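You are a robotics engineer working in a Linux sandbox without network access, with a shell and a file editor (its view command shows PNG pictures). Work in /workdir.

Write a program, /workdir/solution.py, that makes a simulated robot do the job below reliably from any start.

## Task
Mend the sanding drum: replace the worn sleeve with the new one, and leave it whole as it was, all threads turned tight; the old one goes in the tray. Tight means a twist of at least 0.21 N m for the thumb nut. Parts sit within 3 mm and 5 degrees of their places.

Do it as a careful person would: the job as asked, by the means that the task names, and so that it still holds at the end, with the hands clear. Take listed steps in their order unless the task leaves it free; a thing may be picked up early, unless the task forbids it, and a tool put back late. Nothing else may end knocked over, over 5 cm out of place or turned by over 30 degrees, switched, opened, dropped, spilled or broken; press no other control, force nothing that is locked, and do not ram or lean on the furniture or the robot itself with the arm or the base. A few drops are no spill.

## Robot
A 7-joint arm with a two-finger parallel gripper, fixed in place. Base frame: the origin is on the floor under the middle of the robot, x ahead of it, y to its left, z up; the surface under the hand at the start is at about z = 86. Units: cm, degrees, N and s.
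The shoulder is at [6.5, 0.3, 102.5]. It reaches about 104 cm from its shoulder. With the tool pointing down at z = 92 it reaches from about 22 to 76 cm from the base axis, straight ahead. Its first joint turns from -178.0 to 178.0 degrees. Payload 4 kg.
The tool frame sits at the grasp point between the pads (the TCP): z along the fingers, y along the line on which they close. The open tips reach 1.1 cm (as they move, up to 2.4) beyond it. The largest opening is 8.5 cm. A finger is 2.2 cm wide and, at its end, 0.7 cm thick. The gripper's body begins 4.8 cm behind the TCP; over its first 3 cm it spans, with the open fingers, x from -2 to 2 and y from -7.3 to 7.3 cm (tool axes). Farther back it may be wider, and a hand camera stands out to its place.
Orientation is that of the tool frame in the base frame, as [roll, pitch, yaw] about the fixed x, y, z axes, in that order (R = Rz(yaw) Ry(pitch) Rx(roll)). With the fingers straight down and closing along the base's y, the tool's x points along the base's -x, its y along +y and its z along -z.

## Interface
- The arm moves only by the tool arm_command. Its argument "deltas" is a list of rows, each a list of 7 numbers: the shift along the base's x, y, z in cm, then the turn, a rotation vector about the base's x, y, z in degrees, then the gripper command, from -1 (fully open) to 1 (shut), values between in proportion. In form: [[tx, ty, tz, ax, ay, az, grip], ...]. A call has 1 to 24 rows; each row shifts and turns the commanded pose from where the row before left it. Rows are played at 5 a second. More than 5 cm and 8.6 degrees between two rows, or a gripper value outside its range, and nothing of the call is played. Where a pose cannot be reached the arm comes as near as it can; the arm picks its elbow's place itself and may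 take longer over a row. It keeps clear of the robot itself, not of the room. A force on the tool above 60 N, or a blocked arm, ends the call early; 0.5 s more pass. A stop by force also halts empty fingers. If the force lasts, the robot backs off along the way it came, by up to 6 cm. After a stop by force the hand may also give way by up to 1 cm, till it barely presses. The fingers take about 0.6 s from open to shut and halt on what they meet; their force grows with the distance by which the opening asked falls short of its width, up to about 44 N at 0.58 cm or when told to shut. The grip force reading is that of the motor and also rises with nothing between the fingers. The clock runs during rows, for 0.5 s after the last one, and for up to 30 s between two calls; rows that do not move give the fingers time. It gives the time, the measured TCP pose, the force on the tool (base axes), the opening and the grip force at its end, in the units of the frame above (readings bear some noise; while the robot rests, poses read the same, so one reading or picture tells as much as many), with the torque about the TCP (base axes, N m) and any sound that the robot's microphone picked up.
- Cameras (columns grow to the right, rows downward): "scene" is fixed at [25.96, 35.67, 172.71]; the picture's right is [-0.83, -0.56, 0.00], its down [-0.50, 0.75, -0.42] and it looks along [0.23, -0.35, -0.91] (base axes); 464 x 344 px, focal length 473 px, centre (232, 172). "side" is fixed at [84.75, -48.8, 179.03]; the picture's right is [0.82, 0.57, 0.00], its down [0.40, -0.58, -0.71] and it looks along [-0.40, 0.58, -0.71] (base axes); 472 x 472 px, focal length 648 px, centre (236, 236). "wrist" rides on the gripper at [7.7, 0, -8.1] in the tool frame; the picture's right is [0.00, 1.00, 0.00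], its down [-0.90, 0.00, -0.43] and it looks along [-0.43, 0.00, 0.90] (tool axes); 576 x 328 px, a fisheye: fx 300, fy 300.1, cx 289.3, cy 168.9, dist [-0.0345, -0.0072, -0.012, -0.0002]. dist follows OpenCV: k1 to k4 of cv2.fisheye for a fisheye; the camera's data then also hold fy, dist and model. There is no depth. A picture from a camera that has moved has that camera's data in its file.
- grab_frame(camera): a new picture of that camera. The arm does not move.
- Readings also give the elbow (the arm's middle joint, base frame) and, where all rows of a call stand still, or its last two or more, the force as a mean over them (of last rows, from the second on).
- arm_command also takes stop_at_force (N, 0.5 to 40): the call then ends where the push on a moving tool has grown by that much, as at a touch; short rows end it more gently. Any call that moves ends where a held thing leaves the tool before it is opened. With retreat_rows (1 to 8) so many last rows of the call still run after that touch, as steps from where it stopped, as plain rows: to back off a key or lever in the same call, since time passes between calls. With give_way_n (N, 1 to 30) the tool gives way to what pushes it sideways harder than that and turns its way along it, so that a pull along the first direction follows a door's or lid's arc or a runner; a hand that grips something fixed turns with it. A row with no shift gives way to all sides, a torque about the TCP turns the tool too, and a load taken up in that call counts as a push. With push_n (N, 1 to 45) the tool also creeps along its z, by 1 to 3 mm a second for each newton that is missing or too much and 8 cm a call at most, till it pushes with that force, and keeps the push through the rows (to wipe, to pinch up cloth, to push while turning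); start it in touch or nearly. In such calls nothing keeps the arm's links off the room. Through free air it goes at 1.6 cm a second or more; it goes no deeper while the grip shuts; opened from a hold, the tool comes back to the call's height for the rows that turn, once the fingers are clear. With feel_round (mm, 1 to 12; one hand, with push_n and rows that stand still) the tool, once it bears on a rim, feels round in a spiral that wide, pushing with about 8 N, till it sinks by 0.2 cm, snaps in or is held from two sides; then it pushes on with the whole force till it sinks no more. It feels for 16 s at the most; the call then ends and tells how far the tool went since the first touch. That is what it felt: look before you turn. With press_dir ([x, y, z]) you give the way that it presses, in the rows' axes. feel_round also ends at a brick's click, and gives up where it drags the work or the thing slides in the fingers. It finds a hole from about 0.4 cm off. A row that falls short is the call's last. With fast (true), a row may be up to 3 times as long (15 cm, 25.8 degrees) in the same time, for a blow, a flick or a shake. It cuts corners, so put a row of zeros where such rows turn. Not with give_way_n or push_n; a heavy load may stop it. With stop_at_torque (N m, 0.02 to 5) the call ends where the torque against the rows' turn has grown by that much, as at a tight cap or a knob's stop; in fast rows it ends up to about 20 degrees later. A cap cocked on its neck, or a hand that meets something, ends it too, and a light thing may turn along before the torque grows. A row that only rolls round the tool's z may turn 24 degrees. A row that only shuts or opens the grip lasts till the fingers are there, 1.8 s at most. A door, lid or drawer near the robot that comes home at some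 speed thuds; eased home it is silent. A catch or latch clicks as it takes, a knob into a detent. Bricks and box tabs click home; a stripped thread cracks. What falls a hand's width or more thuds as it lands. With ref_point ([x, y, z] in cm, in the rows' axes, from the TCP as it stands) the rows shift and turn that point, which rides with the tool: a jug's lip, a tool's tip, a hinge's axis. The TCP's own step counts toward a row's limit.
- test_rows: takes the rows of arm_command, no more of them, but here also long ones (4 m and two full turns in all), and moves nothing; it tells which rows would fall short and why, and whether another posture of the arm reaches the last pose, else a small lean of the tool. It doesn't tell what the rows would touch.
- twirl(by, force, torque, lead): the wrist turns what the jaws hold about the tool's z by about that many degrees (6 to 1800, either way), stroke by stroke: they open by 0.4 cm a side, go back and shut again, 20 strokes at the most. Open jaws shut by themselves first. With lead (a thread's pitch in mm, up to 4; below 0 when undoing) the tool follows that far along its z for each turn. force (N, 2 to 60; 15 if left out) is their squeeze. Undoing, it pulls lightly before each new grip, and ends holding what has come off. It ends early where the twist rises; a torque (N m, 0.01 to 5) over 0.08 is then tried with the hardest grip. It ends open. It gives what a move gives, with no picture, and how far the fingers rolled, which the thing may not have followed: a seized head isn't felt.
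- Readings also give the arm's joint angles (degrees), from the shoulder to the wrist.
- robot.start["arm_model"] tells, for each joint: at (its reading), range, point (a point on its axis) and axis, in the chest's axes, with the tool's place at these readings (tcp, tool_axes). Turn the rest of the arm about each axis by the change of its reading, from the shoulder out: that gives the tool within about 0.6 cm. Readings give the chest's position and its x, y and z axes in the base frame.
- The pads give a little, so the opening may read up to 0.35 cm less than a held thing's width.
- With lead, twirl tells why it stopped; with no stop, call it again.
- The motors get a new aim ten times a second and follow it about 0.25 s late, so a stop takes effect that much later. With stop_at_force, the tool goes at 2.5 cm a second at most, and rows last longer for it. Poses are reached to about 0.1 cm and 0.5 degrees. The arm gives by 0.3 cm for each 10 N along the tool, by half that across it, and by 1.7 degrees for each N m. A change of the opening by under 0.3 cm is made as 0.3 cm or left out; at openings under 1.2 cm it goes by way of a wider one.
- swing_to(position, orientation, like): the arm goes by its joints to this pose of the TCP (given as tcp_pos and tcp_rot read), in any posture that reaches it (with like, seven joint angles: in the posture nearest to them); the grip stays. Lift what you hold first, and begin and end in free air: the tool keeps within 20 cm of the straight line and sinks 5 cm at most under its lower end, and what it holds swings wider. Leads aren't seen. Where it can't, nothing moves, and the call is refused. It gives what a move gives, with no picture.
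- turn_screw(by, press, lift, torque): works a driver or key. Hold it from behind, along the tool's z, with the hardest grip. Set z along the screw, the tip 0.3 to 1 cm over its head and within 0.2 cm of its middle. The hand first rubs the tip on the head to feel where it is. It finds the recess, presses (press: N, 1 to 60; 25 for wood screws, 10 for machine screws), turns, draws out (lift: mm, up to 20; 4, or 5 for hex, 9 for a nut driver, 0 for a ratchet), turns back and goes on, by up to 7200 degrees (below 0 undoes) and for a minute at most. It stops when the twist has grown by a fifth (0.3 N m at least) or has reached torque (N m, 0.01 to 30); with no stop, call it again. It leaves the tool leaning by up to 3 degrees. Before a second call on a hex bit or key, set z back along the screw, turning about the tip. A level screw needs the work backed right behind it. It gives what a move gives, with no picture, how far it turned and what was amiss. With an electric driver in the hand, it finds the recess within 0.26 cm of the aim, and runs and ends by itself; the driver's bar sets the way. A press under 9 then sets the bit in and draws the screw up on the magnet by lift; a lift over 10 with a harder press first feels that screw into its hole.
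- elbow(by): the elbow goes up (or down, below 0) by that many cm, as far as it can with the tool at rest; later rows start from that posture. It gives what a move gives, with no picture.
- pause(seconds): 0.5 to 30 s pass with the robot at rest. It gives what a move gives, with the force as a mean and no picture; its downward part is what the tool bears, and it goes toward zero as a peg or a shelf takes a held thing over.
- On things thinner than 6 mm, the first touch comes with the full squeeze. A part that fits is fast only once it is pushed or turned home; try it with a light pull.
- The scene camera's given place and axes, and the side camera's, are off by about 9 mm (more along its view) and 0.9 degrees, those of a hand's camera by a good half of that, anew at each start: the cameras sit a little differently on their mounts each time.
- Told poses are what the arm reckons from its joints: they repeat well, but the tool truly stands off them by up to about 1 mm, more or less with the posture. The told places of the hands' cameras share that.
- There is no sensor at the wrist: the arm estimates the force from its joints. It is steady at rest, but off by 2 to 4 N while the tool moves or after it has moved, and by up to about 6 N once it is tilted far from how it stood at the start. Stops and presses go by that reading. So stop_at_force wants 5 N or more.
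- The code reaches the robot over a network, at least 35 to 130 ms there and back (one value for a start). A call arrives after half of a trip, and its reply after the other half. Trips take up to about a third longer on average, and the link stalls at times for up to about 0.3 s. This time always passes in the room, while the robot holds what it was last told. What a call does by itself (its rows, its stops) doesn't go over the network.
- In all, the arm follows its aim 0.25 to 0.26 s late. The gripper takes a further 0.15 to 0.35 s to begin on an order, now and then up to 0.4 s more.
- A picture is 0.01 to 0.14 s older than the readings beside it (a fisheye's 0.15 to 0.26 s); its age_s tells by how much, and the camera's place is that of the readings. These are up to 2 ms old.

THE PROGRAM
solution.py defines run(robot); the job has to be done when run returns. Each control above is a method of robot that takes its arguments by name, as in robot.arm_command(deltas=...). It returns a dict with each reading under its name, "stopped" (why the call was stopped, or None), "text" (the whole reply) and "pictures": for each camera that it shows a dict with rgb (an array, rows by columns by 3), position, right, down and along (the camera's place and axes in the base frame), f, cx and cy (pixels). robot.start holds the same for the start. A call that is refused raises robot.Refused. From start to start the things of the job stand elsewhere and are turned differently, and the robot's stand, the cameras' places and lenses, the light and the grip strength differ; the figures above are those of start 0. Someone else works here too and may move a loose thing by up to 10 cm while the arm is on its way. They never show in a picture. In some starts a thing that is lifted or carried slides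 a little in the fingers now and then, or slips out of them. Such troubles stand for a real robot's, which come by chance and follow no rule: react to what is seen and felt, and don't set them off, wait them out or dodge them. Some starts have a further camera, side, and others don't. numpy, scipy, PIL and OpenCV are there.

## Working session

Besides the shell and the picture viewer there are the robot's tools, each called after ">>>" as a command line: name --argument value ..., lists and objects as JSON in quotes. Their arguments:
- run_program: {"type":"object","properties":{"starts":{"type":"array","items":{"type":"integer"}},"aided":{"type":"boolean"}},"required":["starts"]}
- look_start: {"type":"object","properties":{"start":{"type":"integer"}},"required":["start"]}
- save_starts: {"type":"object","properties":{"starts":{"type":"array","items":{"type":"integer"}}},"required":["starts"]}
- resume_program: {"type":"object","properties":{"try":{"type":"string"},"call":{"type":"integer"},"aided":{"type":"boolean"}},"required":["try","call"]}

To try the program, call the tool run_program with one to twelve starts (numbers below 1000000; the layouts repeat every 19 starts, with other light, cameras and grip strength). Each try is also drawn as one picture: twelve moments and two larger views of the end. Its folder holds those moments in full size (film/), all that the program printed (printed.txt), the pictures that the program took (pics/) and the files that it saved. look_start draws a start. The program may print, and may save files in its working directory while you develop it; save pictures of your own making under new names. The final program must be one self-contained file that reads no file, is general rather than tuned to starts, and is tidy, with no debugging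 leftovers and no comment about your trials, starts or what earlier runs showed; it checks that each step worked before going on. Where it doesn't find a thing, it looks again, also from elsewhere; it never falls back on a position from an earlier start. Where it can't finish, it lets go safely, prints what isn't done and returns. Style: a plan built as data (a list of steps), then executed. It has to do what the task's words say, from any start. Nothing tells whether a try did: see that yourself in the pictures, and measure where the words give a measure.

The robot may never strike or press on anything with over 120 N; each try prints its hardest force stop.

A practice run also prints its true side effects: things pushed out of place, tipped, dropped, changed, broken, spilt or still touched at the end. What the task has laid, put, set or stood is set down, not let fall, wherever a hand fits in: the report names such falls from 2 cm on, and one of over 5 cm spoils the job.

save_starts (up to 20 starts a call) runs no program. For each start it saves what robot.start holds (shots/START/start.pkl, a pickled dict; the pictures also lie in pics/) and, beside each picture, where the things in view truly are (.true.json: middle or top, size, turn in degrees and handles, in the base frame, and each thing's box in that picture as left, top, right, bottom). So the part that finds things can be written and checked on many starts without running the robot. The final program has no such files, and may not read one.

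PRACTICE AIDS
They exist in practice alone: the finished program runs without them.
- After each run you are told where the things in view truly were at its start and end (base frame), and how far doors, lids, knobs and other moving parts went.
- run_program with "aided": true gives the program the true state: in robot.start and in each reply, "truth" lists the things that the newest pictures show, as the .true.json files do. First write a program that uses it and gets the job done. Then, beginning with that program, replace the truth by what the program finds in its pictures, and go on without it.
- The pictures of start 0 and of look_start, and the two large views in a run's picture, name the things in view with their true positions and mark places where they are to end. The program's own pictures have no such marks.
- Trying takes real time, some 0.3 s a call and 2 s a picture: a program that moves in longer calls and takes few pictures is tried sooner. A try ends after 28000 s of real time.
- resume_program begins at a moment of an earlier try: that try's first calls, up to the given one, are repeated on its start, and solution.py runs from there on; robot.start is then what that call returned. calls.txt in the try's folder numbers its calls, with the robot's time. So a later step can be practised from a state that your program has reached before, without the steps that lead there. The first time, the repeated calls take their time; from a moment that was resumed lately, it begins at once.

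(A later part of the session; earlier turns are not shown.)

View /workdir/dev/w_a.png

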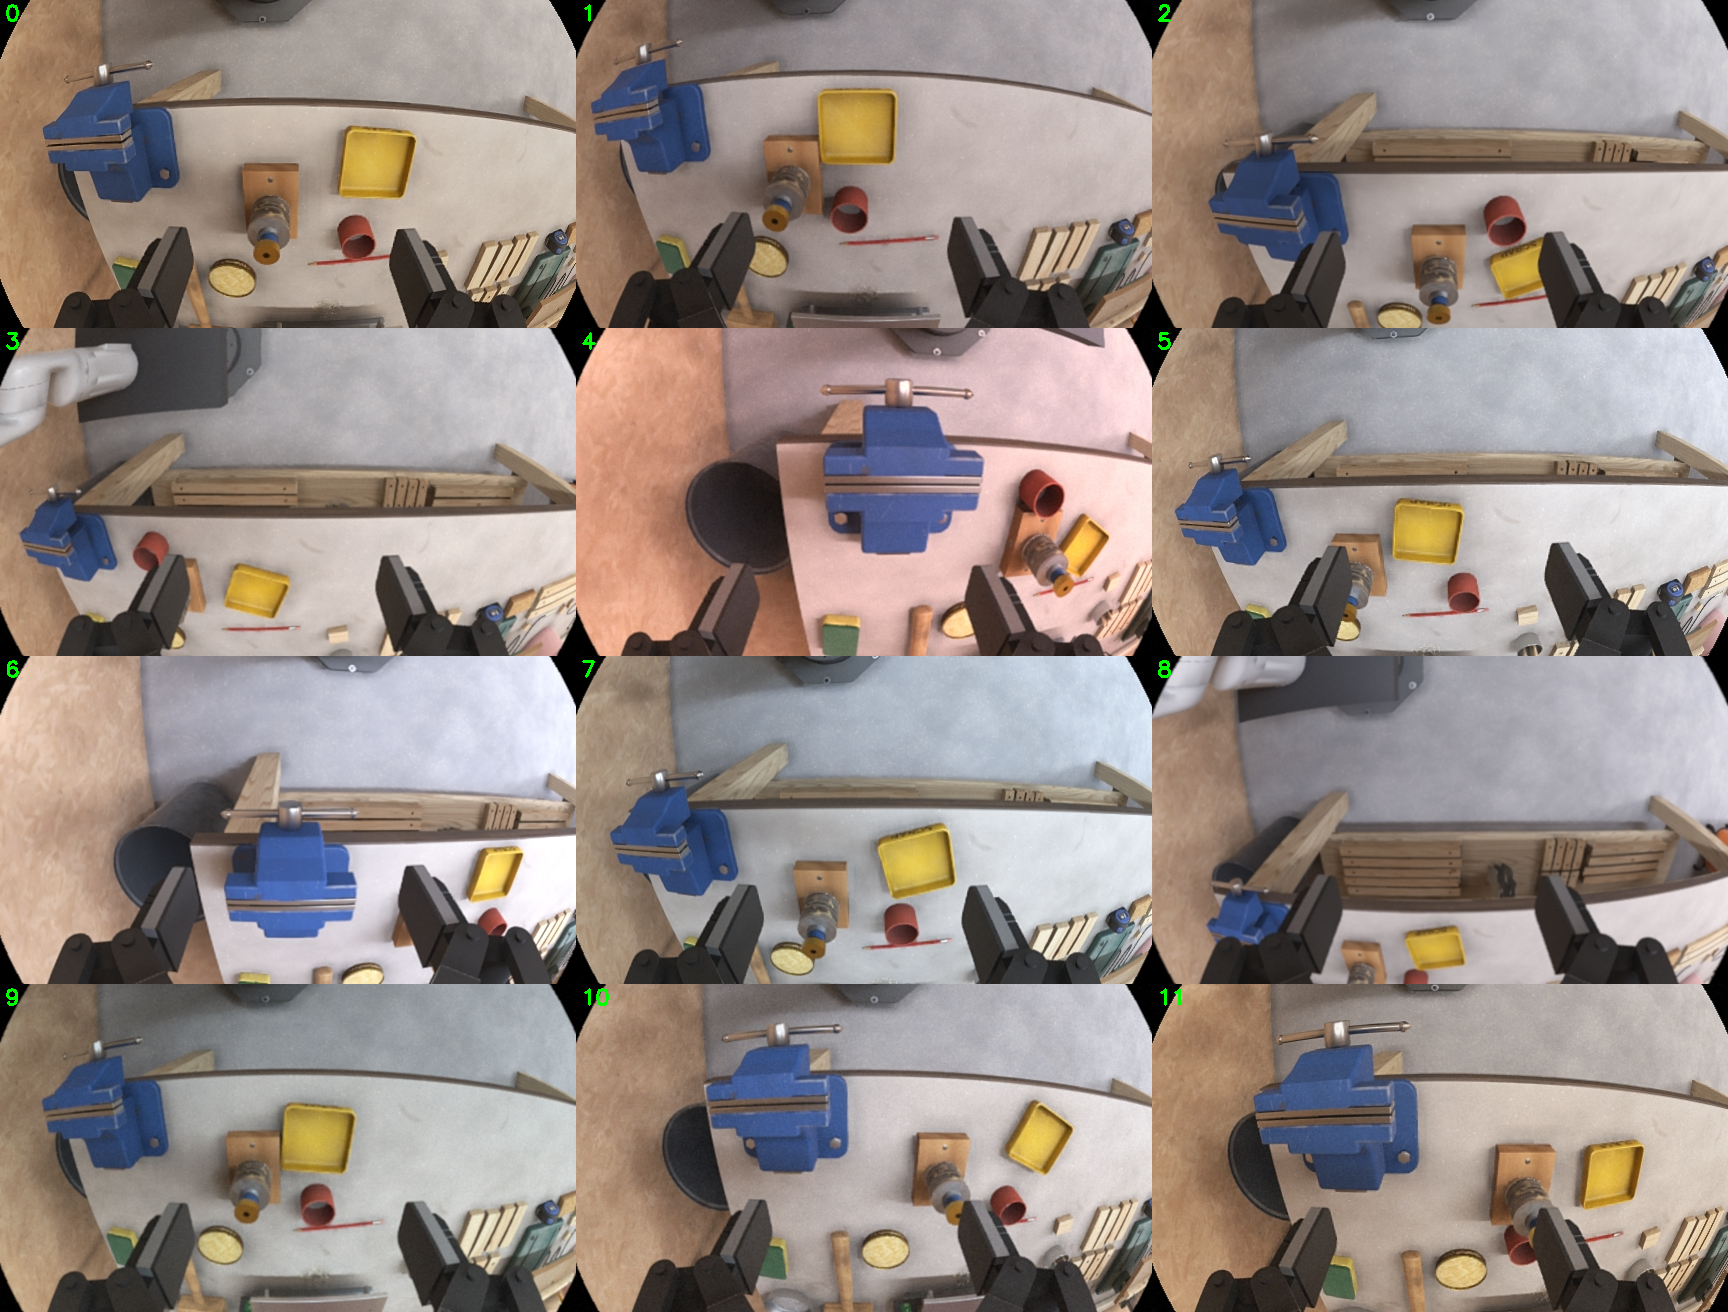

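View /workdir/dev/s_a.png

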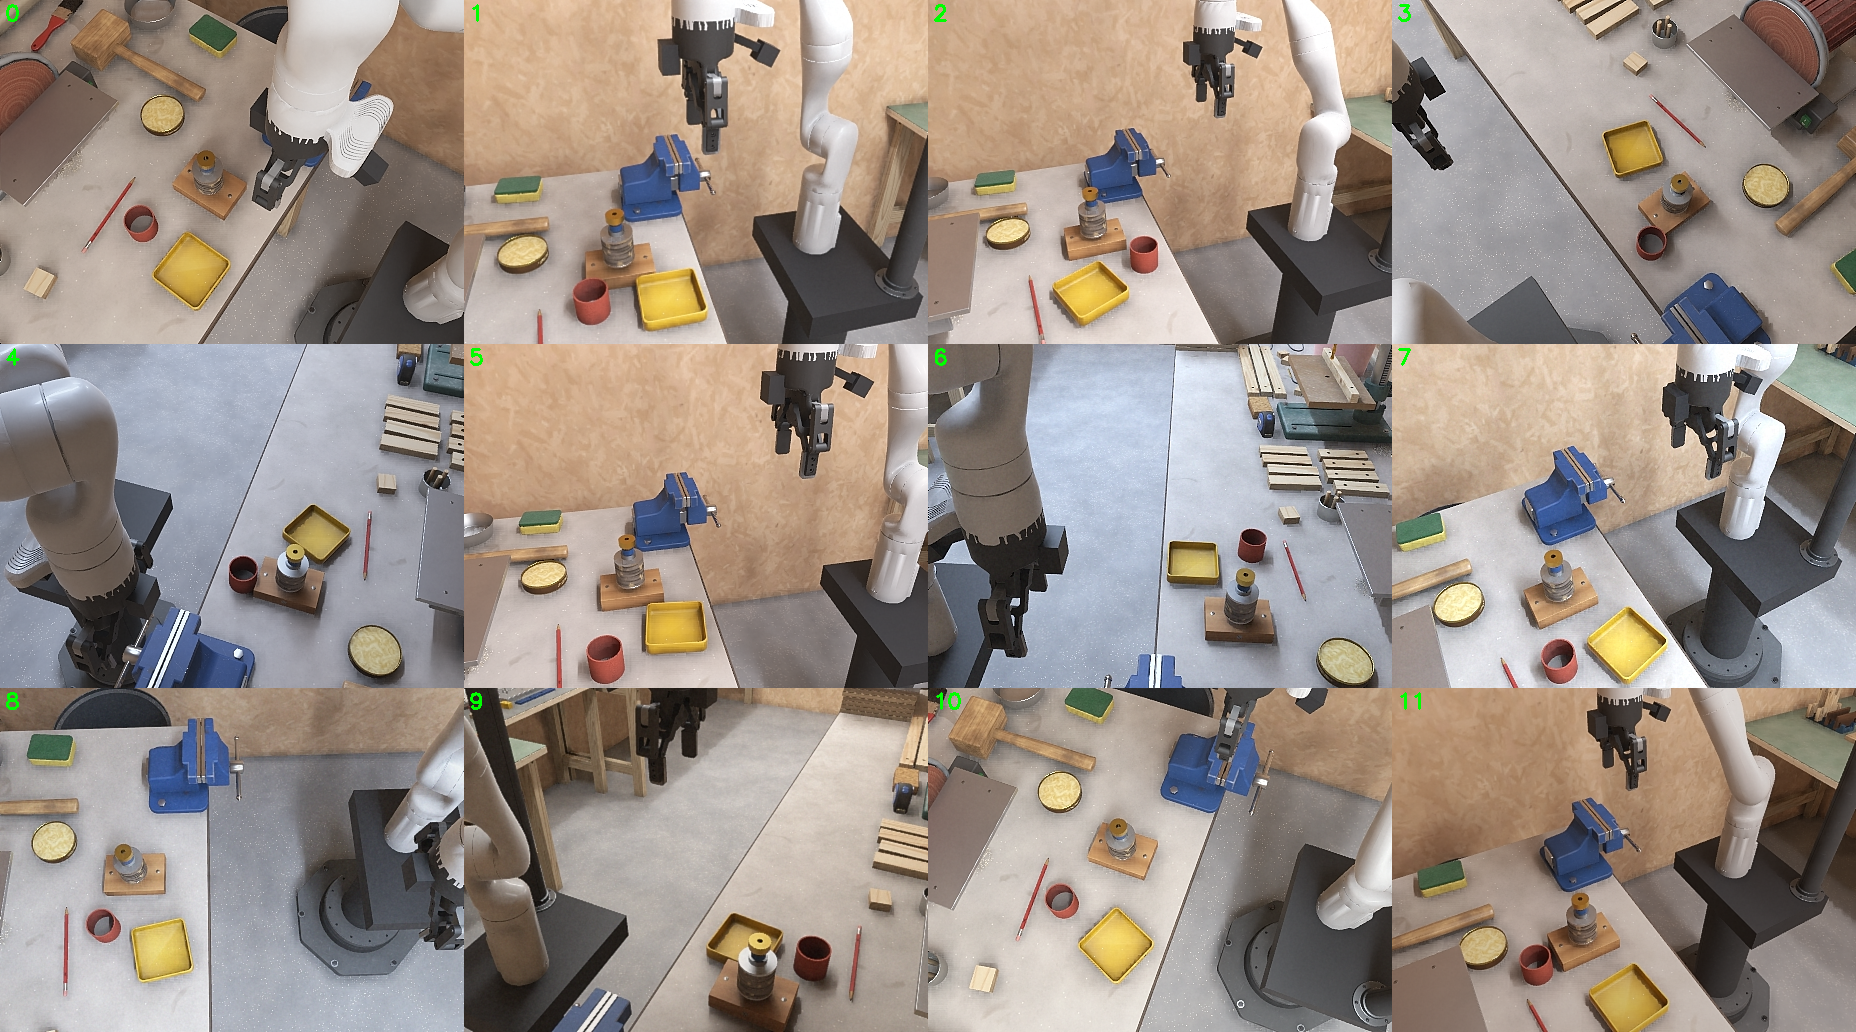

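```bash
cd /workdir; cat > dev/base.py <<'E'
import numpy as np, cv2, os, pickle
from scipy.spatial.transform import Rotation as Rot

def down(yaw=0.0, tilt=0.0):
    """tool pointing down, camera on the robot's side when yaw=0; tilt>0 leans so the camera looks more level"""
    return Rot.from_euler('z', yaw, degrees=True) * Rot.from_euler('y', -tilt, degrees=True) * Rot.from_matrix(np.diag([-1., 1, -1]))

class Arm:
    def __init__(s, robot):
        s.r = robot; s.last = robot.start
        s.p = np.array(robot.start['tcp_pos'], float)
        s.R = Rot.from_euler('xyz', robot.start['tcp_rot'], degrees=True)
        s.g = -1.0; s.n = 0
    def take(s, rep, tag=''):
        s.last = rep
        print(tag, 't', rep['t'], 'p', rep['tcp_pos'], rep['tcp_rot'], 'F', rep['wrist_force'], 'T', rep['ft_torque'], 'gap', rep['finger_gap'], rep['gripper_force'], 'stop', rep['stopped'], 'J', rep.get('joint angles'))
        return rep
    def sync(s):
        s.p = np.array(s.last['tcp_pos'], float)
        s.R = Rot.from_euler('xyz', s.last['tcp_rot'], degrees=True)
    def go(s, p=None, R=None, g=None, step=4.0, still=0, tag='', **kw):
        s.sync()
        p = s.p if p is None else np.array(p, float); R = s.R if R is None else R
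        if g is not None: s.g = g
        d = p - s.p; w = np.degrees((R * s.R.inv()).as_rotvec())
        n = int(max(1, np.ceil(np.linalg.norm(d) / step), np.ceil(np.linalg.norm(w) / 8)))
        rows = [list(d / n) + list(w / n) + [s.g]] * n + [[0] * 6 + [s.g]] * still
        for i in range(0, len(rows), 24):
            rep = s.take(s.r.arm_command(deltas=[[float(v) for v in r] for r in rows[i:i + 24]], **kw), tag)
            if rep['stopped']: break
        return rep
    def pic(s, name, cam='wrist'):
        rep = s.r.grab_frame(camera=cam)
        c = rep['pictures'][cam]
        pickle.dump({'cam': c, 'tcp_pos': s.last['tcp_pos'], 'tcp_rot': s.last['tcp_rot'], 'truth': rep.get('truth')}, open(f'{name}.pkl', 'wb'))
        cv2.imwrite(f'{name}.png', c['rgb'][:, :, ::-1])
        return rep
def truth(rep):
    t = rep['truth']
    return {x['name']: x for x in t}
E
cat dev/base.py > solution.py; cat >> solution.py <<'E'
def run(robot):
    print(os.getcwd(), list(robot.start))
    print(robot.start['truth'])
    a = Arm(robot)
    T = truth(robot.start)
    c = np.array(T['thumb nut']['centre'])
    rep = a.go([c[0], c[1], 112], down())
    print(rep['text']); print(list(rep), list(rep['pictures']))
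    a.pic('v_a')
    a.go([c[0], c[1], 103], down()); a.pic('v_b')
    a.go([c[0]-4, c[1], 104], down(0,-25)); a.pic('v_c')
    a.go([c[0]-6, c[1], 104], down(0,0))
    a.go([c[0]-6, c[1], 97], down(0,15)); a.pic('v_d')
    a.go([c[0]-6, c[1], 106], down(0,0))
    s = np.array(T['new sleeve']['centre'])
    a.go([s[0], s[1], 106], down())
    a.go([s[0], s[1], 96], down()); a.pic('v_e')
    a.go([s[0], s[1], 112], down())
E
```

```text
(no output)
```

>>> run_program --starts '[0]' --aided true

```text
start 0: the program ran to its end; ended at 14 s after 14 calls; force stops 0; side effects: none; picture: runs/002_start0/film.png
truly, at the start (base frame, cm): new sleeve middle [58.3, 21.5, 88.5], turned -117.0 degrees; pressure plate middle [52.4, 8.0, 95.6], turned -90.0 degrees; blue collar middle [52.4, 8.0, 96.8], turned -90.0 degrees; thumb nut middle [52.4, 8.0, 98.3], turned -90.0 degrees; worn sleeve middle [52.4, 8.0, 92.5], turned -90.0 degrees; drum scrap top [45.7, 23.3, 86.4], turned -92.0 degrees; tray middle [45.7, 23.3, 87.2], turned -92.0 degrees; vice jaw middle [38.4, -15.0, 93.0], slid to 0.0 (shut 0.0, open 8.0); vice screw bar middle [30.9, -15.0, 90.6], turned to 0.0 degrees (shut 0.0, open 200.0); pencil middle [65.5, 23.0, 86.4], turned -85.0 degrees
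truly, at the end (base frame, cm): new sleeve middle [58.3, 21.5, 88.5], turned -117.0 degrees; pressure plate middle [52.4, 8.0, 95.6], turned -90.0 degrees; blue collar middle [52.4, 8.0, 96.8], turned -90.0 degrees; thumb nut middle [52.4, 8.0, 98.3], turned -90.0 degrees; worn sleeve middle [52.4, 8.0, 92.5], turned -90.0 degrees; drum scrap top [45.7, 23.3, 86.4], turned -92.0 degrees; pencil middle [65.5, 23.0, 86.4], turned -85.0 degrees; tray middle [45.7, 23.3, 87.2], turned -92.0 degrees; pine offcut middle [67.0, 40.0, 87.0], turned -80.0 degrees; sanding disc middle [87.6, 19.0, 99.0], turned to 0.0 degrees (shut 0.0, open 360.0); open wax tin middle [70.0, 0.0, 87.1], turned -90.0 degrees; dowel pin middle [75.8, 42.7, 89.4], turned -90.0 degrees; dowel tin middle [77.0, 42.0, 88.0], turned -90.0 degrees; dowel pin middle [78.2, 42.7, 89.4], turned -90.0 degrees; sander switch middle [84.5, 5.0, 91.5], turned to -10.0 degrees (shut -10.0, open 10.0); rough spacer block middle [70.5, 53.5, 87.0], turned 2.0 degrees
truly, parts that move: vice jaw slides from 0 (shut) to 80 (open) mm: 0 at the start, 0 to 0 on the way, 0 at the end; vice screw bar turns from 0 (shut) to 200 (open) degrees: 0 at the start, 0 to 0 on the way, 0 at the end; sander switch turns from -10 (shut) to 10 (open) degrees: -10 at the start, -10 to -10 on the way, -10 at the end; sanding disc turns from 0 (shut) to 360 (open) degrees: 0 at the start, 0 to 0 on the way, 0 at the end
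_open': [0.0, 8.0]}, {'name': 'vice screw bar', 'centre': [30.9, -15.0, 90.6], 'handles': [[30.7, -15.0, 90.6]], 'moves': 'turns', 'axis': [1.0, 0.0, 0.0], 'pivot': [32.5, -15.0, 90.6], 'now': 0.0, 'shut_open': [0.0, 200.0]}, {'name': 'pencil', 'centre': [65.5, 23.0, 86.4], 'size': [17.2, 0.8, 0.8], 'yaw': -85.0, 'tilt': 0, 'foot_top_z': [86.0, 86.8]}]
 t 1.6 p [52.34, 8.09, 111.92] [180.0, -0.3, -180.0] F [-1.1, 0.1, -0.4] T [0.14, -0.34, 0.11] gap 8.5 0.0 stop None J [151.6, -35.0, 106.9, 67.0, 33.6, 99.8, 145.2]
t: 1.6
tcp_pos: [52.34, 8.09, 111.92]
tcp_rot: [180.0, -0.3, -180.0]
wrist_force: [-1.1, 0.1, -0.4]
ft_torque: [0.14, -0.34, 0.11]
finger_gap: 8.5
gripper_force: 0.0
joint angles: [151.6, -35.0, 106.9, 67.0, 33.6, 99.8, 145.2]
elbow: [27.39, -10.01, 137.29]
joints allow a turn about the tool's z of: [340.0, -40.0]
chest position: [0.01, -0.0, 102.48]
chest axes: [[1.0, 0.0, 0.0], [0.0, 1.0, 0.0], [0.0, 0.0, 1.0]]
['stopped', 'text', 't', 'tcp_pos', 'tcp_rot', 'wrist_force', 'ft_torque', 'finger_gap', 'gripper_force', 'joint angles', 'elbow', "joints allow a turn about the tool's z of", 'chest position', 'chest axes', 'truth', 'pictures'] []
 t 3.0 p [52.36, 7.92, 103.05] [180.0, 0.2, -180.0] F [0.2, -0.9, 0.6] T [0.26, -0.16, 0.02] gap 8.5 0.1 stop None J [148.0, -37.8, 107.9, 82.1, 35.9, 85.3, 141.0]
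 t 4.6 p [48.48, 8.07, 104.08] [179.9, -24.5, -179.8] F [0.5, 1.2, -0.1] T [0.12, 0.02, 0.08] gap 8.5 0.1 stop None J [158.9, -48.5, 113.5, 63.3, 28.9, 111.9, 143.2]
 t 6.2 p [46.45, 7.91, 103.91] [-179.8, -0.4, 179.8] F [0.1, 0.7, -0.2] T [0.17, -0.1, -0.05] gap 8.5 0.0 stop None J [140.4, -31.2, 102.7, 91.4, 30.5, 82.7, 139.6]
 t 7.3 p [46.33, 8.04, 97.03] [179.8, 14.9, 180.0] F [-0.8, -1.2, -0.6] T [0.26, -0.21, 0.21] gap 8.5 0.1 stop None J [130.8, -32.1, 92.3, 115.0, 48.6, 59.3, 121.1]
 t 8.7 p [46.37, 7.95, 106.02] [-179.9, 0.2, -179.9] F [-0.1, -0.4, -1.5] T [0.15, -0.21, 0.09] gap 8.5 0.0 stop None J [138.6, -35.9, 92.4, 89.1, 36.0, 89.3, 133.9]
 t 10.5 p [58.34, 21.53, 105.96] [-179.9, -0.1, -180.0] F [0.6, -0.6, -0.7] T [0.22, 0.07, -0.07] gap 8.5 0.1 stop None J [175.7, -49.4, 108.7, 53.2, 47.1, 101.4, 133.6]
 t 11.7 p [58.29, 21.51, 96.05] [-179.9, 0.0, -180.0] F [-0.6, -0.6, 0.1] T [0.25, -0.23, 0.02] gap 8.5 0.0 stop None J [171.2, -54.6, 108.6, 68.4, 50.6, 88.5, 127.0]
 t 14.0 p [58.43, 21.32, 108.09] [179.4, -0.1, 179.5] F [0.3, 0.6, -0.2] T [0.07, -0.11, -0.03] gap 8.5 0.1 stop None J [175.4, -55.5, 89.6, 49.6, 62.1, 111.3, 128.8]
```

```bash
cd /workdir; ls -R runs/002_start0 | head -50; head -3 runs/002_start0/printed.txt | cut -c1-600; cat runs/002_start0/calls.txt; cd runs/002_start0; python3 -c "
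import cv2,numpy as np
ims=[cv2.resize(cv2.imread(f'v_{k}.png')[:,120:460],None,fx=2.2,fy=2.2,interpolation=cv2.INTER_CUBIC) for k in 'bcde']
cv2.imwrite('../../dev/t.png',np.vstack([np.hstack(ims[:2]),np.hstack(ims[2:])]))"
```

```text
runs/002_start0:
calls.txt
film
film.png
pics
printed.txt
solution.py
v_a.pkl
v_a.png
v_b.pkl
v_b.png
v_c.pkl
v_c.png
v_d.pkl
v_d.png
v_e.pkl
v_e.png

runs/002_start0/film:
00_0s.png
01_0s.png
02_6s.png
03_6s.png
04_6s.png
05_6s.png
06_12s.png
07_12s.png
08_12s.png
09_12s.png
10_14s.png
11_14s.png

runs/002_start0/pics:
000_scene.json
000_scene.png
000_side.json
000_side.png
000_wrist.json
000_wrist.png
002_wrist.json
002_wrist.png
004_wrist.json
004_wrist.png
006_wrist.json
006_wrist.png
010_wrist.json
010_wrist.png
015_wrist.json
015_wrist.png
/workdir/runs/002_start0 ['stopped', 'text', 't', 'tcp_pos', 'tcp_rot', 'wrist_force', 'ft_torque', 'finger_gap', 'gripper_force', 'joint angles', 'elbow', 'chest position', 'chest axes', 'truth', 'pictures', 'arm_model']
[{'name': 'new sleeve', 'centre': [58.3, 21.5, 88.5], 'size': [5.5, 5.4, 5.0], 'yaw': -117.0, 'tilt': 0, 'foot_top_z': [86.0, 91.0]}, {'name': 'pressure plate', 'centre': [52.4, 8.0, 95.6], 'size': [5.6, 5.6, 1.3], 'yaw': -90.0, 'tilt': 0, 'foot_top_z': [95.0, 96.3]}, {'name': 'blue collar', 'centre': [52.4, 8.0, 96.8], 'size': [2.2, 2.2, 1.1], 'yaw': -90.0, 'tilt': 0, 'foot_top_z': [96.3, 97.4]}, {'name': 'thumb nut', 'centre': [52.4, 8.0, 98.3], 'size': [3.1, 3.1, 1.9], 'yaw': -90.0, 'tilt': 0, 'foot_top_z': [97.4, 99.3]}, {'name': 'worn sleeve', 'centre': [52.4, 8.0, 92.5], 'size': [5.5, 5.
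 t 1.6 p [52.34, 8.09, 111.92] [180.0, -0.3, -180.0] F [-1.1, 0.1, -0.4] T [0.14, -0.34, 0.11] gap 8.5 0.0 stop None J [151.6, -35.0, 106.9, 67.0, 33.6, 99.8, 145.2]
1 1.6 s arm_command
2 1.8 s grab_frame
3 3.0 s arm_command
4 3.1 s grab_frame
5 4.6 s arm_command
6 4.7 s grab_frame
7 6.2 s arm_command
8 7.3 s arm_command
9 7.5 s grab_frame
10 8.7 s arm_command
11 10.5 s arm_command
12 11.7 s arm_command
13 11.8 s grab_frame
14 14.0 s arm_command
```

View /workdir/dev/t.png

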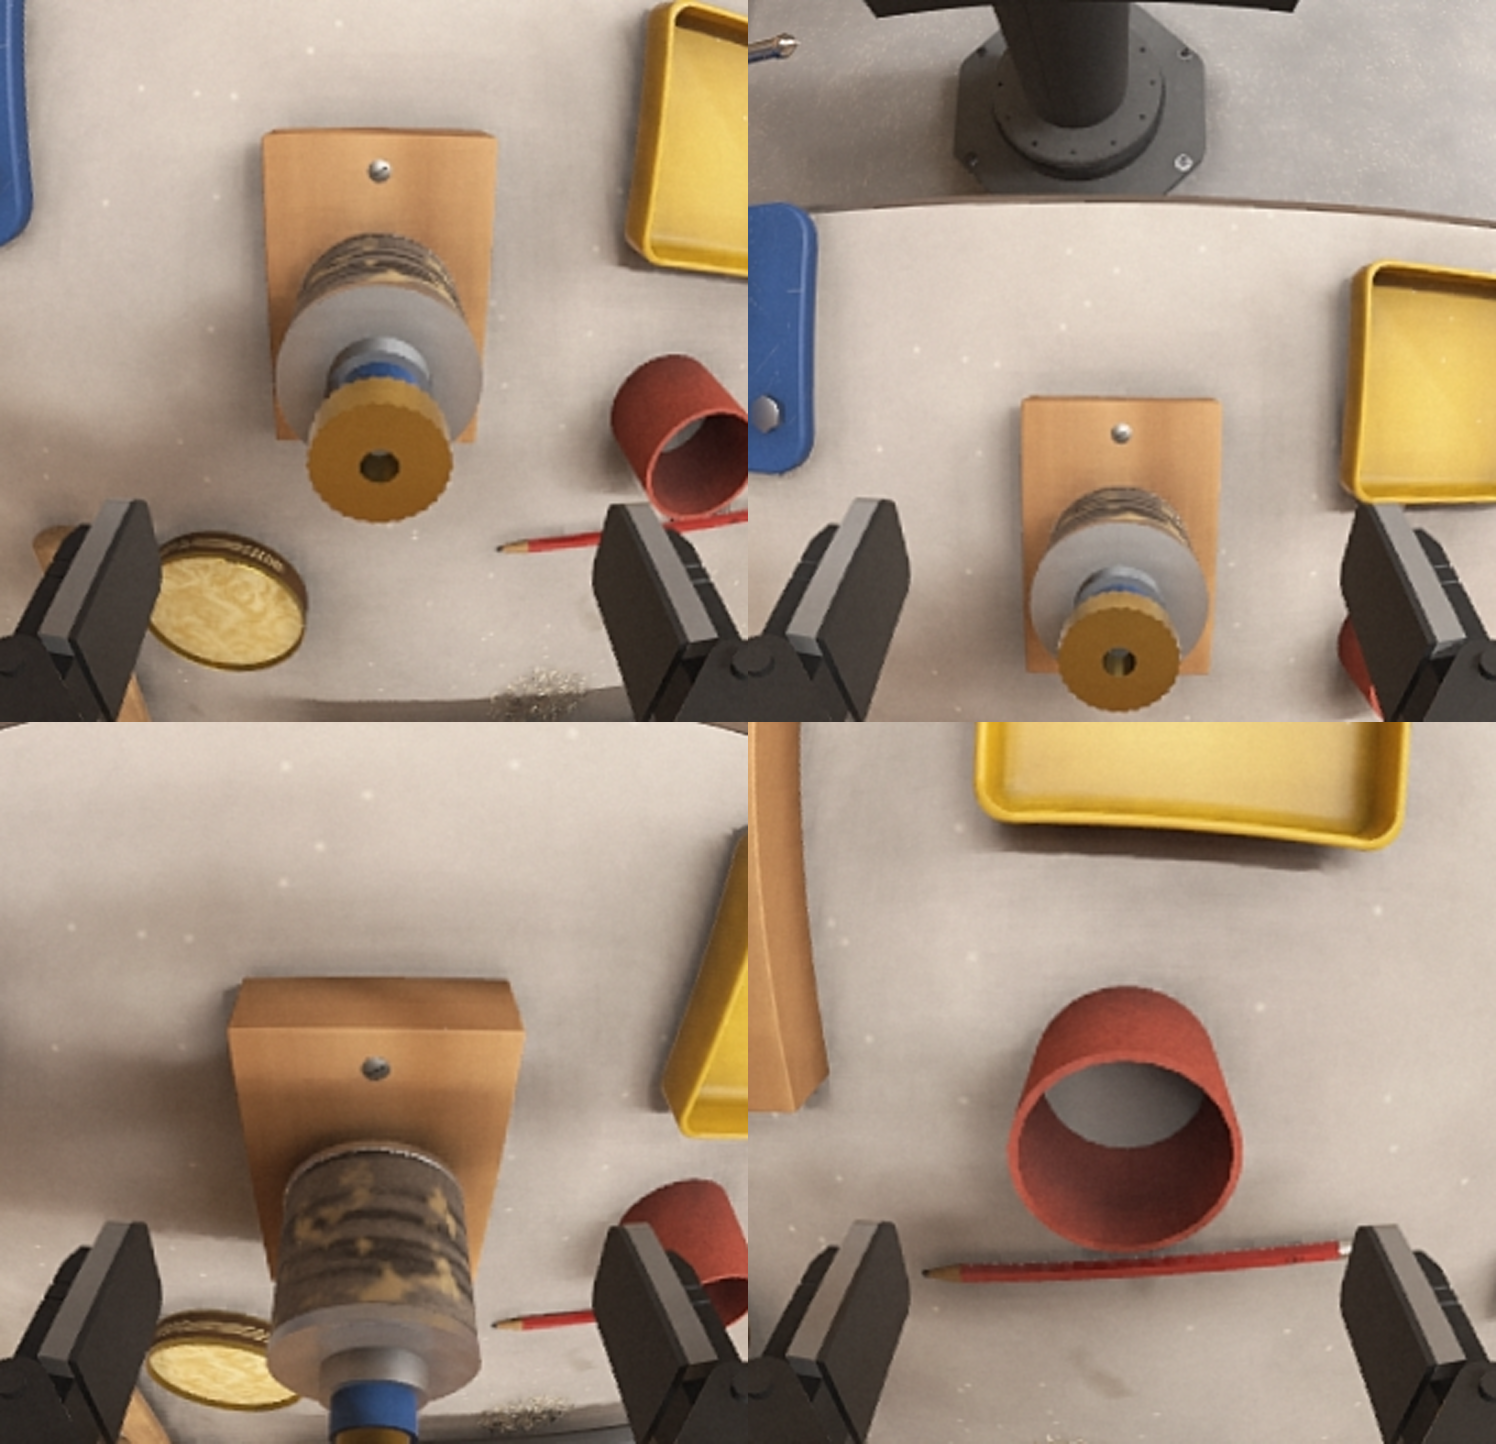

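```bash
cd /workdir; cat >> dev/base.py <<'E'

def tip(gap):
    return 1.1 + np.sqrt(5.715**2 - (gap / 2 - 0.55)**2) - 4.35
def gcmd(gap):
    return float(np.clip(1 - 2 * gap / 8.5, -1, 1))
def swing(a, p, psi, tilt=0):
    az = np.degrees(np.arctan2(p[1], p[0] - 6))
    j7 = (180 + psi - az + 180) % 360 - 180
    rep = a.r.swing_to(position=[float(v) for v in p], orientation=[float(v) for v in down(psi, tilt).as_euler('xyz', degrees=True)], like=[float(az), 30, 0, 70, 0, 80, float(j7)])
    return a.take(rep, 'swing')
def show(a, names=('thumb nut', 'blue collar', 'pressure plate', 'worn sleeve', 'new sleeve'), rep=None):
    T = truth(rep or a.last)
    for n in names:
        if n in T: print('    ', n, T[n]['centre'], T[n].get('yaw'), T[n].get('tilt'), T[n].get('foot_top_z'))
E
cat dev/base.py > solution.py; cat >> solution.py <<'E'
def run(robot):
    a = Arm(robot)
    T = truth(robot.start)
    c = np.array(T['thumb nut']['centre'])
    swing(a, [c[0], c[1], 112], 180)
    a.pic('v_a')
    a.go([c[0], c[1], 103], down(180), g=gcmd(4.5)); a.pic('v_b')
    a.go([c[0], c[1], 100.0], down(180), still=2); show(a, rep=a.pic('v_c'))
    for k in range(8):
        rep = a.take(robot.twirl(by=-360, force=30, torque=1.0, lead=-1.25), 'twirl'); print(rep['text'])
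        show(a, rep=a.pic(f'v_t{k}'))
        if rep['finger_gap'] < 3.3: break
E
```

```text
(no output)
```

>>> run_program --starts '[0]' --aided true

```text
start 0: the program ran to its end; ended at 255 s after 20 calls; force stops 0; side effects: drum nut is still touched; picture: runs/003_start0/film.png
truly, at the start (base frame, cm): new sleeve middle [58.3, 21.5, 88.5], turned -117.0 degrees; pressure plate middle [52.4, 8.0, 95.6], turned -90.0 degrees; blue collar middle [52.4, 8.0, 96.8], turned -90.0 degrees; thumb nut middle [52.4, 8.0, 98.3], turned -90.0 degrees; worn sleeve middle [52.4, 8.0, 92.5], turned -90.0 degrees; drum scrap top [45.7, 23.3, 86.4], turned -92.0 degrees; tray middle [45.7, 23.3, 87.2], turned -92.0 degrees; vice jaw middle [38.4, -15.0, 93.0], slid to 0.0 (shut 0.0, open 8.0); vice screw bar middle [30.9, -15.0, 90.6], turned to 0.0 degrees (shut 0.0, open 200.0); pencil middle [65.5, 23.0, 86.4], turned -85.0 degrees
truly, at the end (base frame, cm): new sleeve middle [58.3, 21.5, 88.5], turned -117.0 degrees; pressure plate middle [52.4, 8.0, 95.6], turned -90.0 degrees; blue collar middle [52.4, 8.0, 96.8], turned -90.0 degrees; thumb nut middle [52.4, 7.9, 99.6], turned 130.0 degrees; worn sleeve middle [52.4, 8.0, 92.5], turned -90.0 degrees; drum scrap top [45.7, 23.3, 86.4], turned -92.0 degrees; tray middle [45.7, 23.3, 87.2], turned -92.0 degrees; open wax tin middle [70.0, 0.0, 87.1], turned -90.0 degrees; pencil middle [65.5, 23.0, 86.4], turned -85.0 degrees; vice jaw middle [38.4, -15.0, 93.0], slid to 0.0 (shut 0.0, open 8.0); vice screw bar middle [30.9, -15.0, 90.6], turned to 0.0 degrees (shut 0.0, open 200.0); sander switch middle [84.5, 5.0, 91.5], turned to -10.0 degrees (shut -10.0, open 10.0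); sanding disc middle [87.6, 19.0, 99.0], turned to 0.0 degrees (shut 0.0, open 360.0); pine offcut middle [67.0, 40.0, 87.0], turned -80.0 degrees; finishing sponge middle [73.0, -23.0, 87.6]; wooden mallet middle [81.0, -8.0, 89.0], turned 2.0 degrees
truly, parts that move: vice jaw slides from 0 (shut) to 80 (open) mm: 0 at the start, 0 to 0 on the way, 0 at the end; vice screw bar turns from 0 (shut) to 200 (open) degrees: 0 at the start, 0 to 0 on the way, 0 at the end; sander switch turns from -10 (shut) to 10 (open) degrees: -10 at the start, -10 to -10 on the way, -10 at the end; sanding disc turns from 0 (shut) to 360 (open) degrees: 0 at the start, 0 to 0 on the way, 0 at the end
.71]
tcp_rot: [179.7, 0.5, 179.9]
wrist_force: [-0.1, -0.2, -0.1]
mean force: [0.06, -0.02, -0.28]
ft_torque: [-0.12, -0.21, -0.1]
finger_gap: 4.72
gripper_force: 0.0
joint angles: [-24.9, 35.4, -60.0, 82.6, 30.7, 78.9, 143.9]
elbow: [27.3, -10.81, 137.11]
chest position: [0.01, -0.0, 102.48]
chest axes: [[1.0, 0.0, 0.0], [0.0, 1.0, 0.0], [0.0, 0.0, 1.0]]
fingers rolled: -360.0
strokes: 3
     thumb nut [52.4, 8.0, 99.0] -90.0 0 [98.0, 99.9]
     blue collar [52.4, 8.0, 96.8] -90.0 0 [96.3, 97.4]
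     pressure plate [52.4, 8.0, 95.6] -90.0 0 [95.0, 96.3]
     worn sleeve [52.4, 8.0, 92.5] -90.0 0 [90.0, 95.0]
     new sleeve [58.3, 21.5, 88.5] -117.0 0 [86.0, 91.0]
twirl t 234.5 p [52.47, 7.96, 100.88] [179.4, 0.5, -179.9] F [-1.4, -0.7, -0.6] T [0.18, -0.31, -0.06] gap 4.72 0.1 stop None J [-25.6, 36.1, -61.5, 82.2, 31.5, 79.6, 143.6]
t: 234.5
tcp_pos: [52.47, 7.96, 100.88]
tcp_rot: [179.4, 0.5, -179.9]
wrist_force: [-1.4, -0.7, -0.6]
mean force: [-1.2, -0.52, -0.84]
ft_torque: [0.18, -0.31, -0.06]
finger_gap: 4.72
gripper_force: 0.1
joint angles: [-25.6, 36.1, -61.5, 82.2, 31.5, 79.6, 143.6]
elbow: [27.59, -11.3, 136.8]
chest position: [0.01, -0.0, 102.48]
chest axes: [[1.0, 0.0, 0.0], [0.0, 1.0, 0.0], [0.0, 0.0, 1.0]]
fingers rolled: -360.0
strokes: 3
     thumb nut [52.4, 8.0, 99.1] -90.0 0 [98.1, 100.0]
     blue collar [52.4, 8.0, 96.8] -90.0 0 [96.3, 97.4]
     pressure plate [52.4, 8.0, 95.6] -90.0 0 [95.0, 96.3]
     worn sleeve [52.4, 8.0, 92.5] -90.0 0 [90.0, 95.0]
     new sleeve [58.3, 21.5, 88.5] -117.0 0 [86.0, 91.0]
twirl t 255.2 p [52.37, 7.89, 101.43] [179.5, 0.7, -139.9] F [-1.8, 0.1, -1.9] T [0.1, -0.26, -0.09] gap 3.12 43.5 stop it has come off its thread and is still held J [-30.4, 46.6, -81.8, 81.3, 45.5, 89.3, 172.4]
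t: 255.2
tcp_pos: [52.37, 7.89, 101.43]
tcp_rot: [179.5, 0.7, -139.9]
wrist_force: [-1.8, 0.1, -1.9]
ft_torque: [0.1, -0.26, -0.09]
finger_gap: 3.12
gripper_force: 43.5
joint angles: [-30.4, 46.6, -81.8, 81.3, 45.5, 89.3, 172.4]
elbow: [31.4, -16.2, 131.9]
chest position: [0.01, -0.0, 102.48]
chest axes: [[1.0, 0.0, 0.0], [0.0, 1.0, 0.0], [0.0, 0.0, 1.0]]
fingers rolled: -220.0
strokes: 2
stopped: it has come off its thread and is still held
     thumb nut [52.4, 7.9, 99.6] 130.0 2 [98.6, 100.6]
     blue collar [52.4, 8.0, 96.8] -90.0 0 [96.3, 97.4]
     pressure plate [52.4, 8.0, 95.6] -90.0 0 [95.0, 96.3]
     worn sleeve [52.4, 8.0, 92.5] -90.0 0 [90.0, 95.0]
     new sleeve [58.3, 21.5, 88.5] -117.0 0 [86.0, 91.0]
```

```bash
cd /workdir; grep -E "^(swing|twirl| t )|thumb|stopped" runs/003_start0/printed.txt | cut -c1-250;  cd runs/003_start0; python3 -c "
import cv2,numpy as np
ims=[cv2.resize(cv2.imread(f'v_{k}.png')[:,120:460],None,fx=1.5,fy=1.5,interpolation=cv2.INTER_CUBIC) for k in ['a','c','t7']]
cv2.imwrite('../../dev/t.png',np.hstack(ims))"
```

```text
swing t 8.5 p [52.39, 8.02, 111.94] [179.9, -0.1, 0.1] F [0.0, 1.1, -1.5] T [0.13, -0.19, -0.12] gap 8.5 0.0 stop None J [11.0, 21.7, 2.1, 65.8, -0.7, 92.3, -9.0]
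 t 9.9 p [52.4, 7.99, 103.07] [179.9, -0.1, 0.1] F [-0.2, 0.5, -0.2] T [-0.04, -0.04, -0.07] gap 4.52 0.1 stop None J [9.3, 23.0, -0.6, 80.2, 0.4, 76.7, -9.9]
 t 11.3 p [52.43, 7.97, 99.98] [-179.7, 0.2, 0.1] F [0.6, 1.1, 0.5] T [0.02, -0.12, 0.03] gap 4.52 0.1 stop None J [8.9, 24.3, -0.7, 84.1, 0.0, 71.7, -9.4]
     thumb nut [52.4, 8.0, 98.3] -90.0 0 [97.4, 99.3]
twirl t 40.5 p [52.4, 7.95, 100.11] [179.3, -0.1, 179.9] F [-1.1, 0.3, -0.9] T [0.16, -0.26, -0.03] gap 4.72 0.1 stop None J [-24.5, 35.7, -58.8, 82.7, 30.0, 78.3, 144.6]
     thumb nut [52.4, 8.0, 98.5] -90.0 0 [97.5, 99.4]
twirl t 79.4 p [52.44, 7.98, 100.29] [-179.9, -0.3, 179.7] F [0.2, -1.2, -0.1] T [0.32, -0.23, -0.11] gap 4.72 0.2 stop None J [-24.2, 36.4, -59.9, 82.0, 31.4, 79.7, 143.3]
     thumb nut [52.4, 8.0, 98.6] -90.0 0 [97.6, 99.5]
twirl t 118.2 p [52.4, 7.98, 100.49] [-179.5, 0.1, -179.9] F [-0.7, -0.4, -0.4] T [0.12, -0.31, -0.16] gap 4.72 0.2 stop None J [-24.2, 36.1, -60.2, 82.2, 31.8, 79.8, 143.2]
     thumb nut [52.4, 8.0, 98.7] -90.0 0 [97.8, 99.7]
twirl t 156.6 p [52.41, 7.97, 100.59] [-179.7, 0.4, -179.9] F [0.3, -1.0, -1.5] T [0.26, -0.09, -0.07] gap 4.72 0.0 stop None J [-24.7, 36.0, -60.7, 82.4, 31.9, 79.5, 143.2]
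     thumb nut [52.4, 8.0, 98.8] -90.0 0 [97.9, 99.8]
twirl t 195.2 p [52.32, 7.98, 100.71] [179.7, 0.5, 179.9] F [-0.1, -0.2, -0.1] T [-0.12, -0.21, -0.1] gap 4.72 0.0 stop None J [-24.9, 35.4, -60.0, 82.6, 30.7, 78.9, 143.9]
     thumb nut [52.4, 8.0, 99.0] -90.0 0 [98.0, 99.9]
twirl t 234.5 p [52.47, 7.96, 100.88] [179.4, 0.5, -179.9] F [-1.4, -0.7, -0.6] T [0.18, -0.31, -0.06] gap 4.72 0.1 stop None J [-25.6, 36.1, -61.5, 82.2, 31.5, 79.6, 143.6]
     thumb nut [52.4, 8.0, 99.1] -90.0 0 [98.1, 100.0]
twirl t 255.2 p [52.37, 7.89, 101.43] [179.5, 0.7, -139.9] F [-1.8, 0.1, -1.9] T [0.1, -0.26, -0.09] gap 3.12 43.5 stop it has come off its thread and is still held J [-30.4, 46.6, -81.8, 81.3, 45.5, 89.3, 172.4]
stopped: it has come off its thread and is still held
     thumb nut [52.4, 7.9, 99.6] 130.0 2 [98.6, 100.6][ WARN:0@0.033] global loadsave.cpp:275 findDecoder imread_('v_t7.png'): can't open/read file: check file path/integrity
Traceback (most recent call last):
  File "<string>", line 3, in <module>
    ims=[cv2.resize(cv2.imread(f'v_{k}.png')[:,120:460],None,fx=1.5,fy=1.5,interpolation=cv2.INTER_CUBIC) for k in ['a','c','t7']]
                    ~~~~~~~~~~~~~~~~~~~~~~~~^^^^^^^^^^^
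TypeError: 'NoneType' object is not subscriptable
```

View /workdir/dev/t.png

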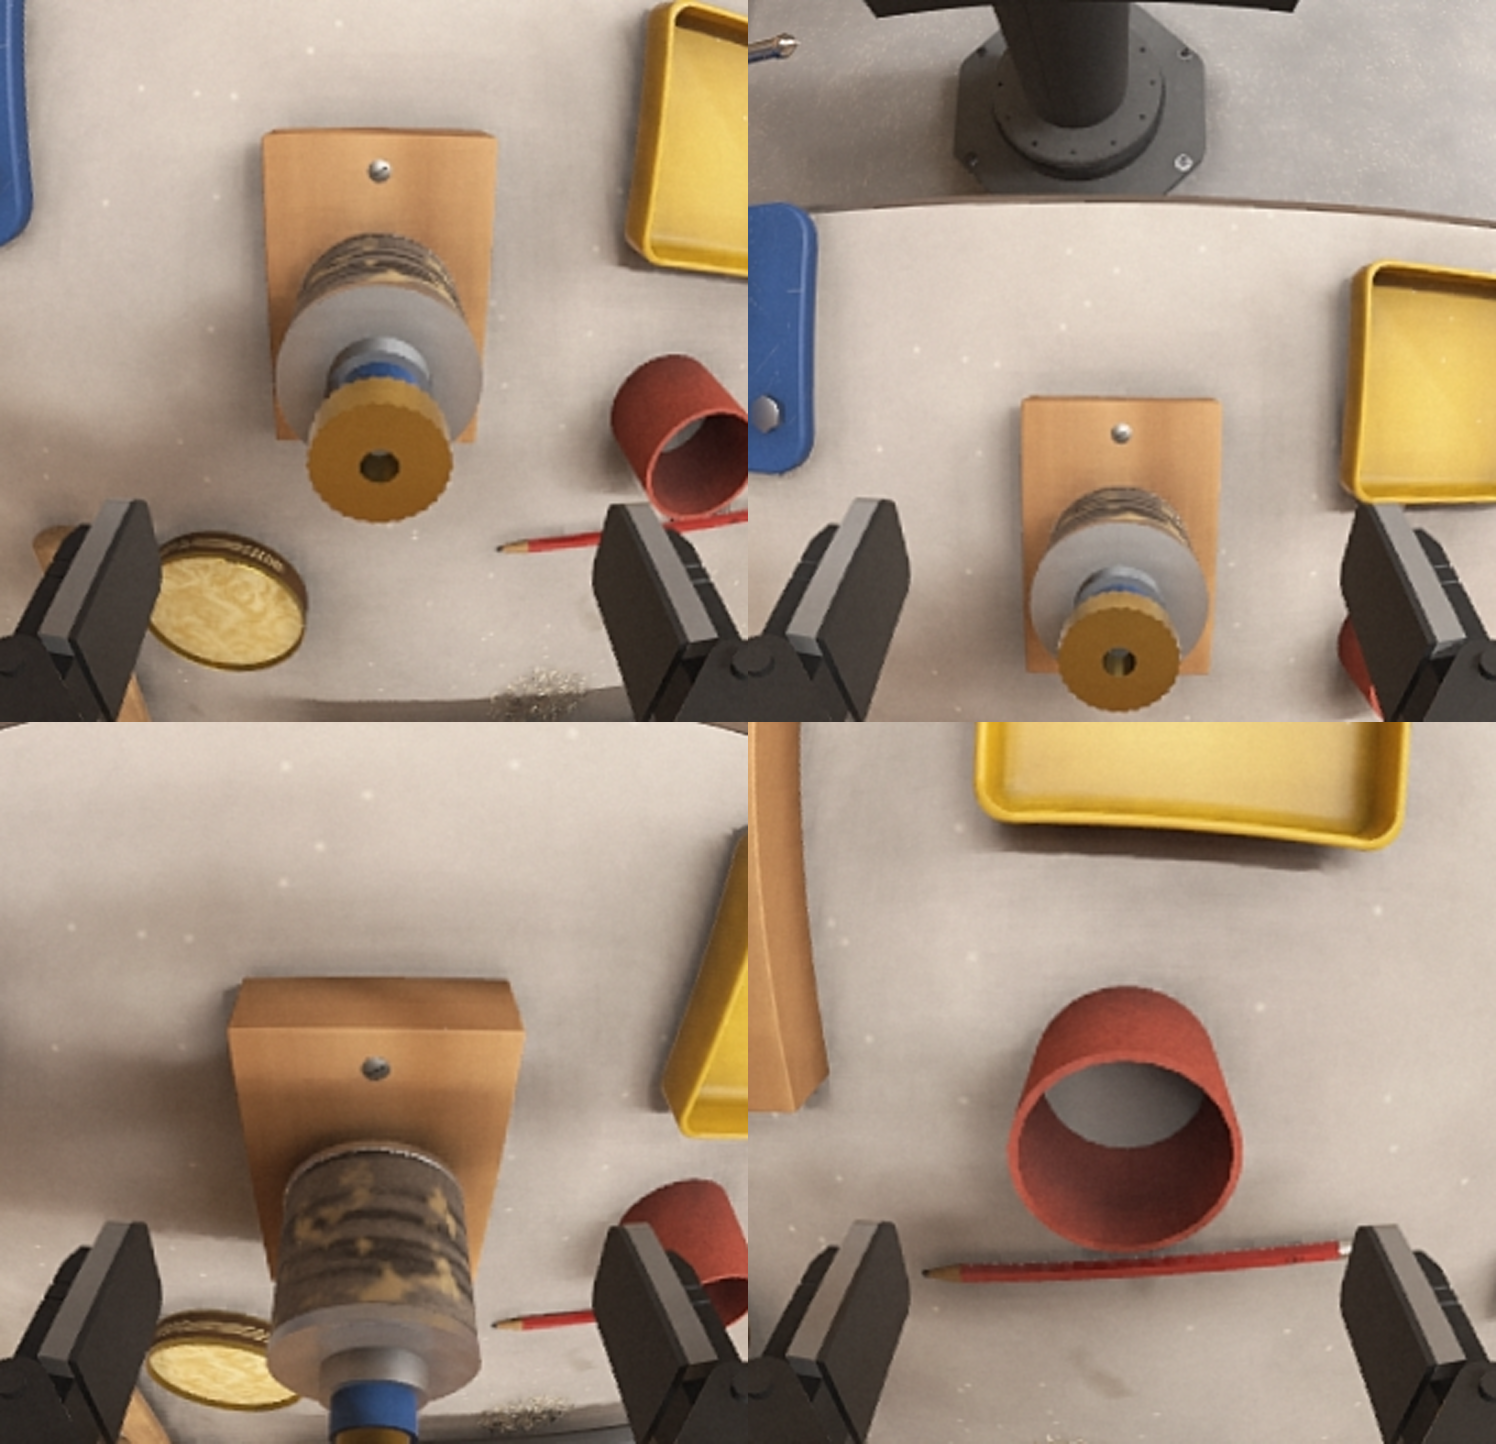

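```bash
cd /workdir; tail -3 runs/003_start0/calls.txt; cat dev/base.py > solution.py; cat >> solution.py <<'E'
def run(robot):
    a = Arm(robot); a.g = 1
    c = np.array([52.4, 8.0])
    a.go([*c, 104.5]); show(a, rep=a.pic('n_up'))
    a.go(None, down(270)); a.go(None, down(180)); show(a, rep=a.pic('n_up2'))
    def put(xy, z, opengap):
        a.go([*xy, 104.5]); a.go([*xy, z + 1.0])
        rep = a.go([*xy, z - 0.6], stop_at_force=6, step=0.3, tag='touch'); print(rep['text'].split('\n')[-1])
        a.go(g=gcmd(opengap), still=3)
        a.go([*xy, z + 4]); show(a, rep=a.pic(f'put_{int(xy[0])}_{int(xy[1])}'))
        a.go([*xy, 104.5])
    put([60, -1], 86 + 2.8, 4.5)
    a.go([*c, 103], down(180)); show(a, rep=a.pic('c_0'))
    a.go([*c, 96.5 + tip(2.2)], g=gcmd(3.6)); a.go(g=1, still=3); show(a, rep=a.pic('c_1'))
    a.go([*c, 103], step=1); show(a, rep=a.pic('c_2'))
    put([55, -1], 86.2 + tip(2.2), 3.6)
    a.go([*c, 103], down(180), g=gcmd(4)); show(a, rep=a.pic('p_0'))
    a.go([*c, 95.65 + tip(2.6)]); a.go(g=1, still=3); show(a, rep=a.pic('p_1'))
    a.go([*c, 103], step=1); show(a, rep=a.pic('p_2'))
    put([48, -2], 86.65 + tip(2.6), 4)
    a.go([*c, 103], down(180), g=gcmd(7)); show(a, rep=a.pic('s_0'))
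    a.go([*c, 95.2])
    for gp in (5.9, 5.6, 5.3, 5.0):
        a.go(g=gcmd(gp), still=3, tag=f'gap {gp}')
    show(a, rep=a.pic('s_1'))
    for z in (95.7, 96.5, 98, 100, 101):
        a.go([*c, z], step=0.5, still=2, tag='pull'); show(a, ['worn sleeve'], rep=a.pic('s_2'))
    a.go([*c, 105]); show(a, rep=a.pic('s_3'))
    put([45.7, 23.3], 86.4 + 5.2, 7)
    a.go([*c, 103], down(180), g=-1); a.pic('d_0')
    a.go([c[0] + 4, c[1], 101], down(180, 20)); a.pic('d_1')
    a.go([c[0], c[1], 106], down(180, 0))
E
```

```text
18 234.6 s grab_frame
19 255.2 s twirl
20 255.4 s grab_frame
```

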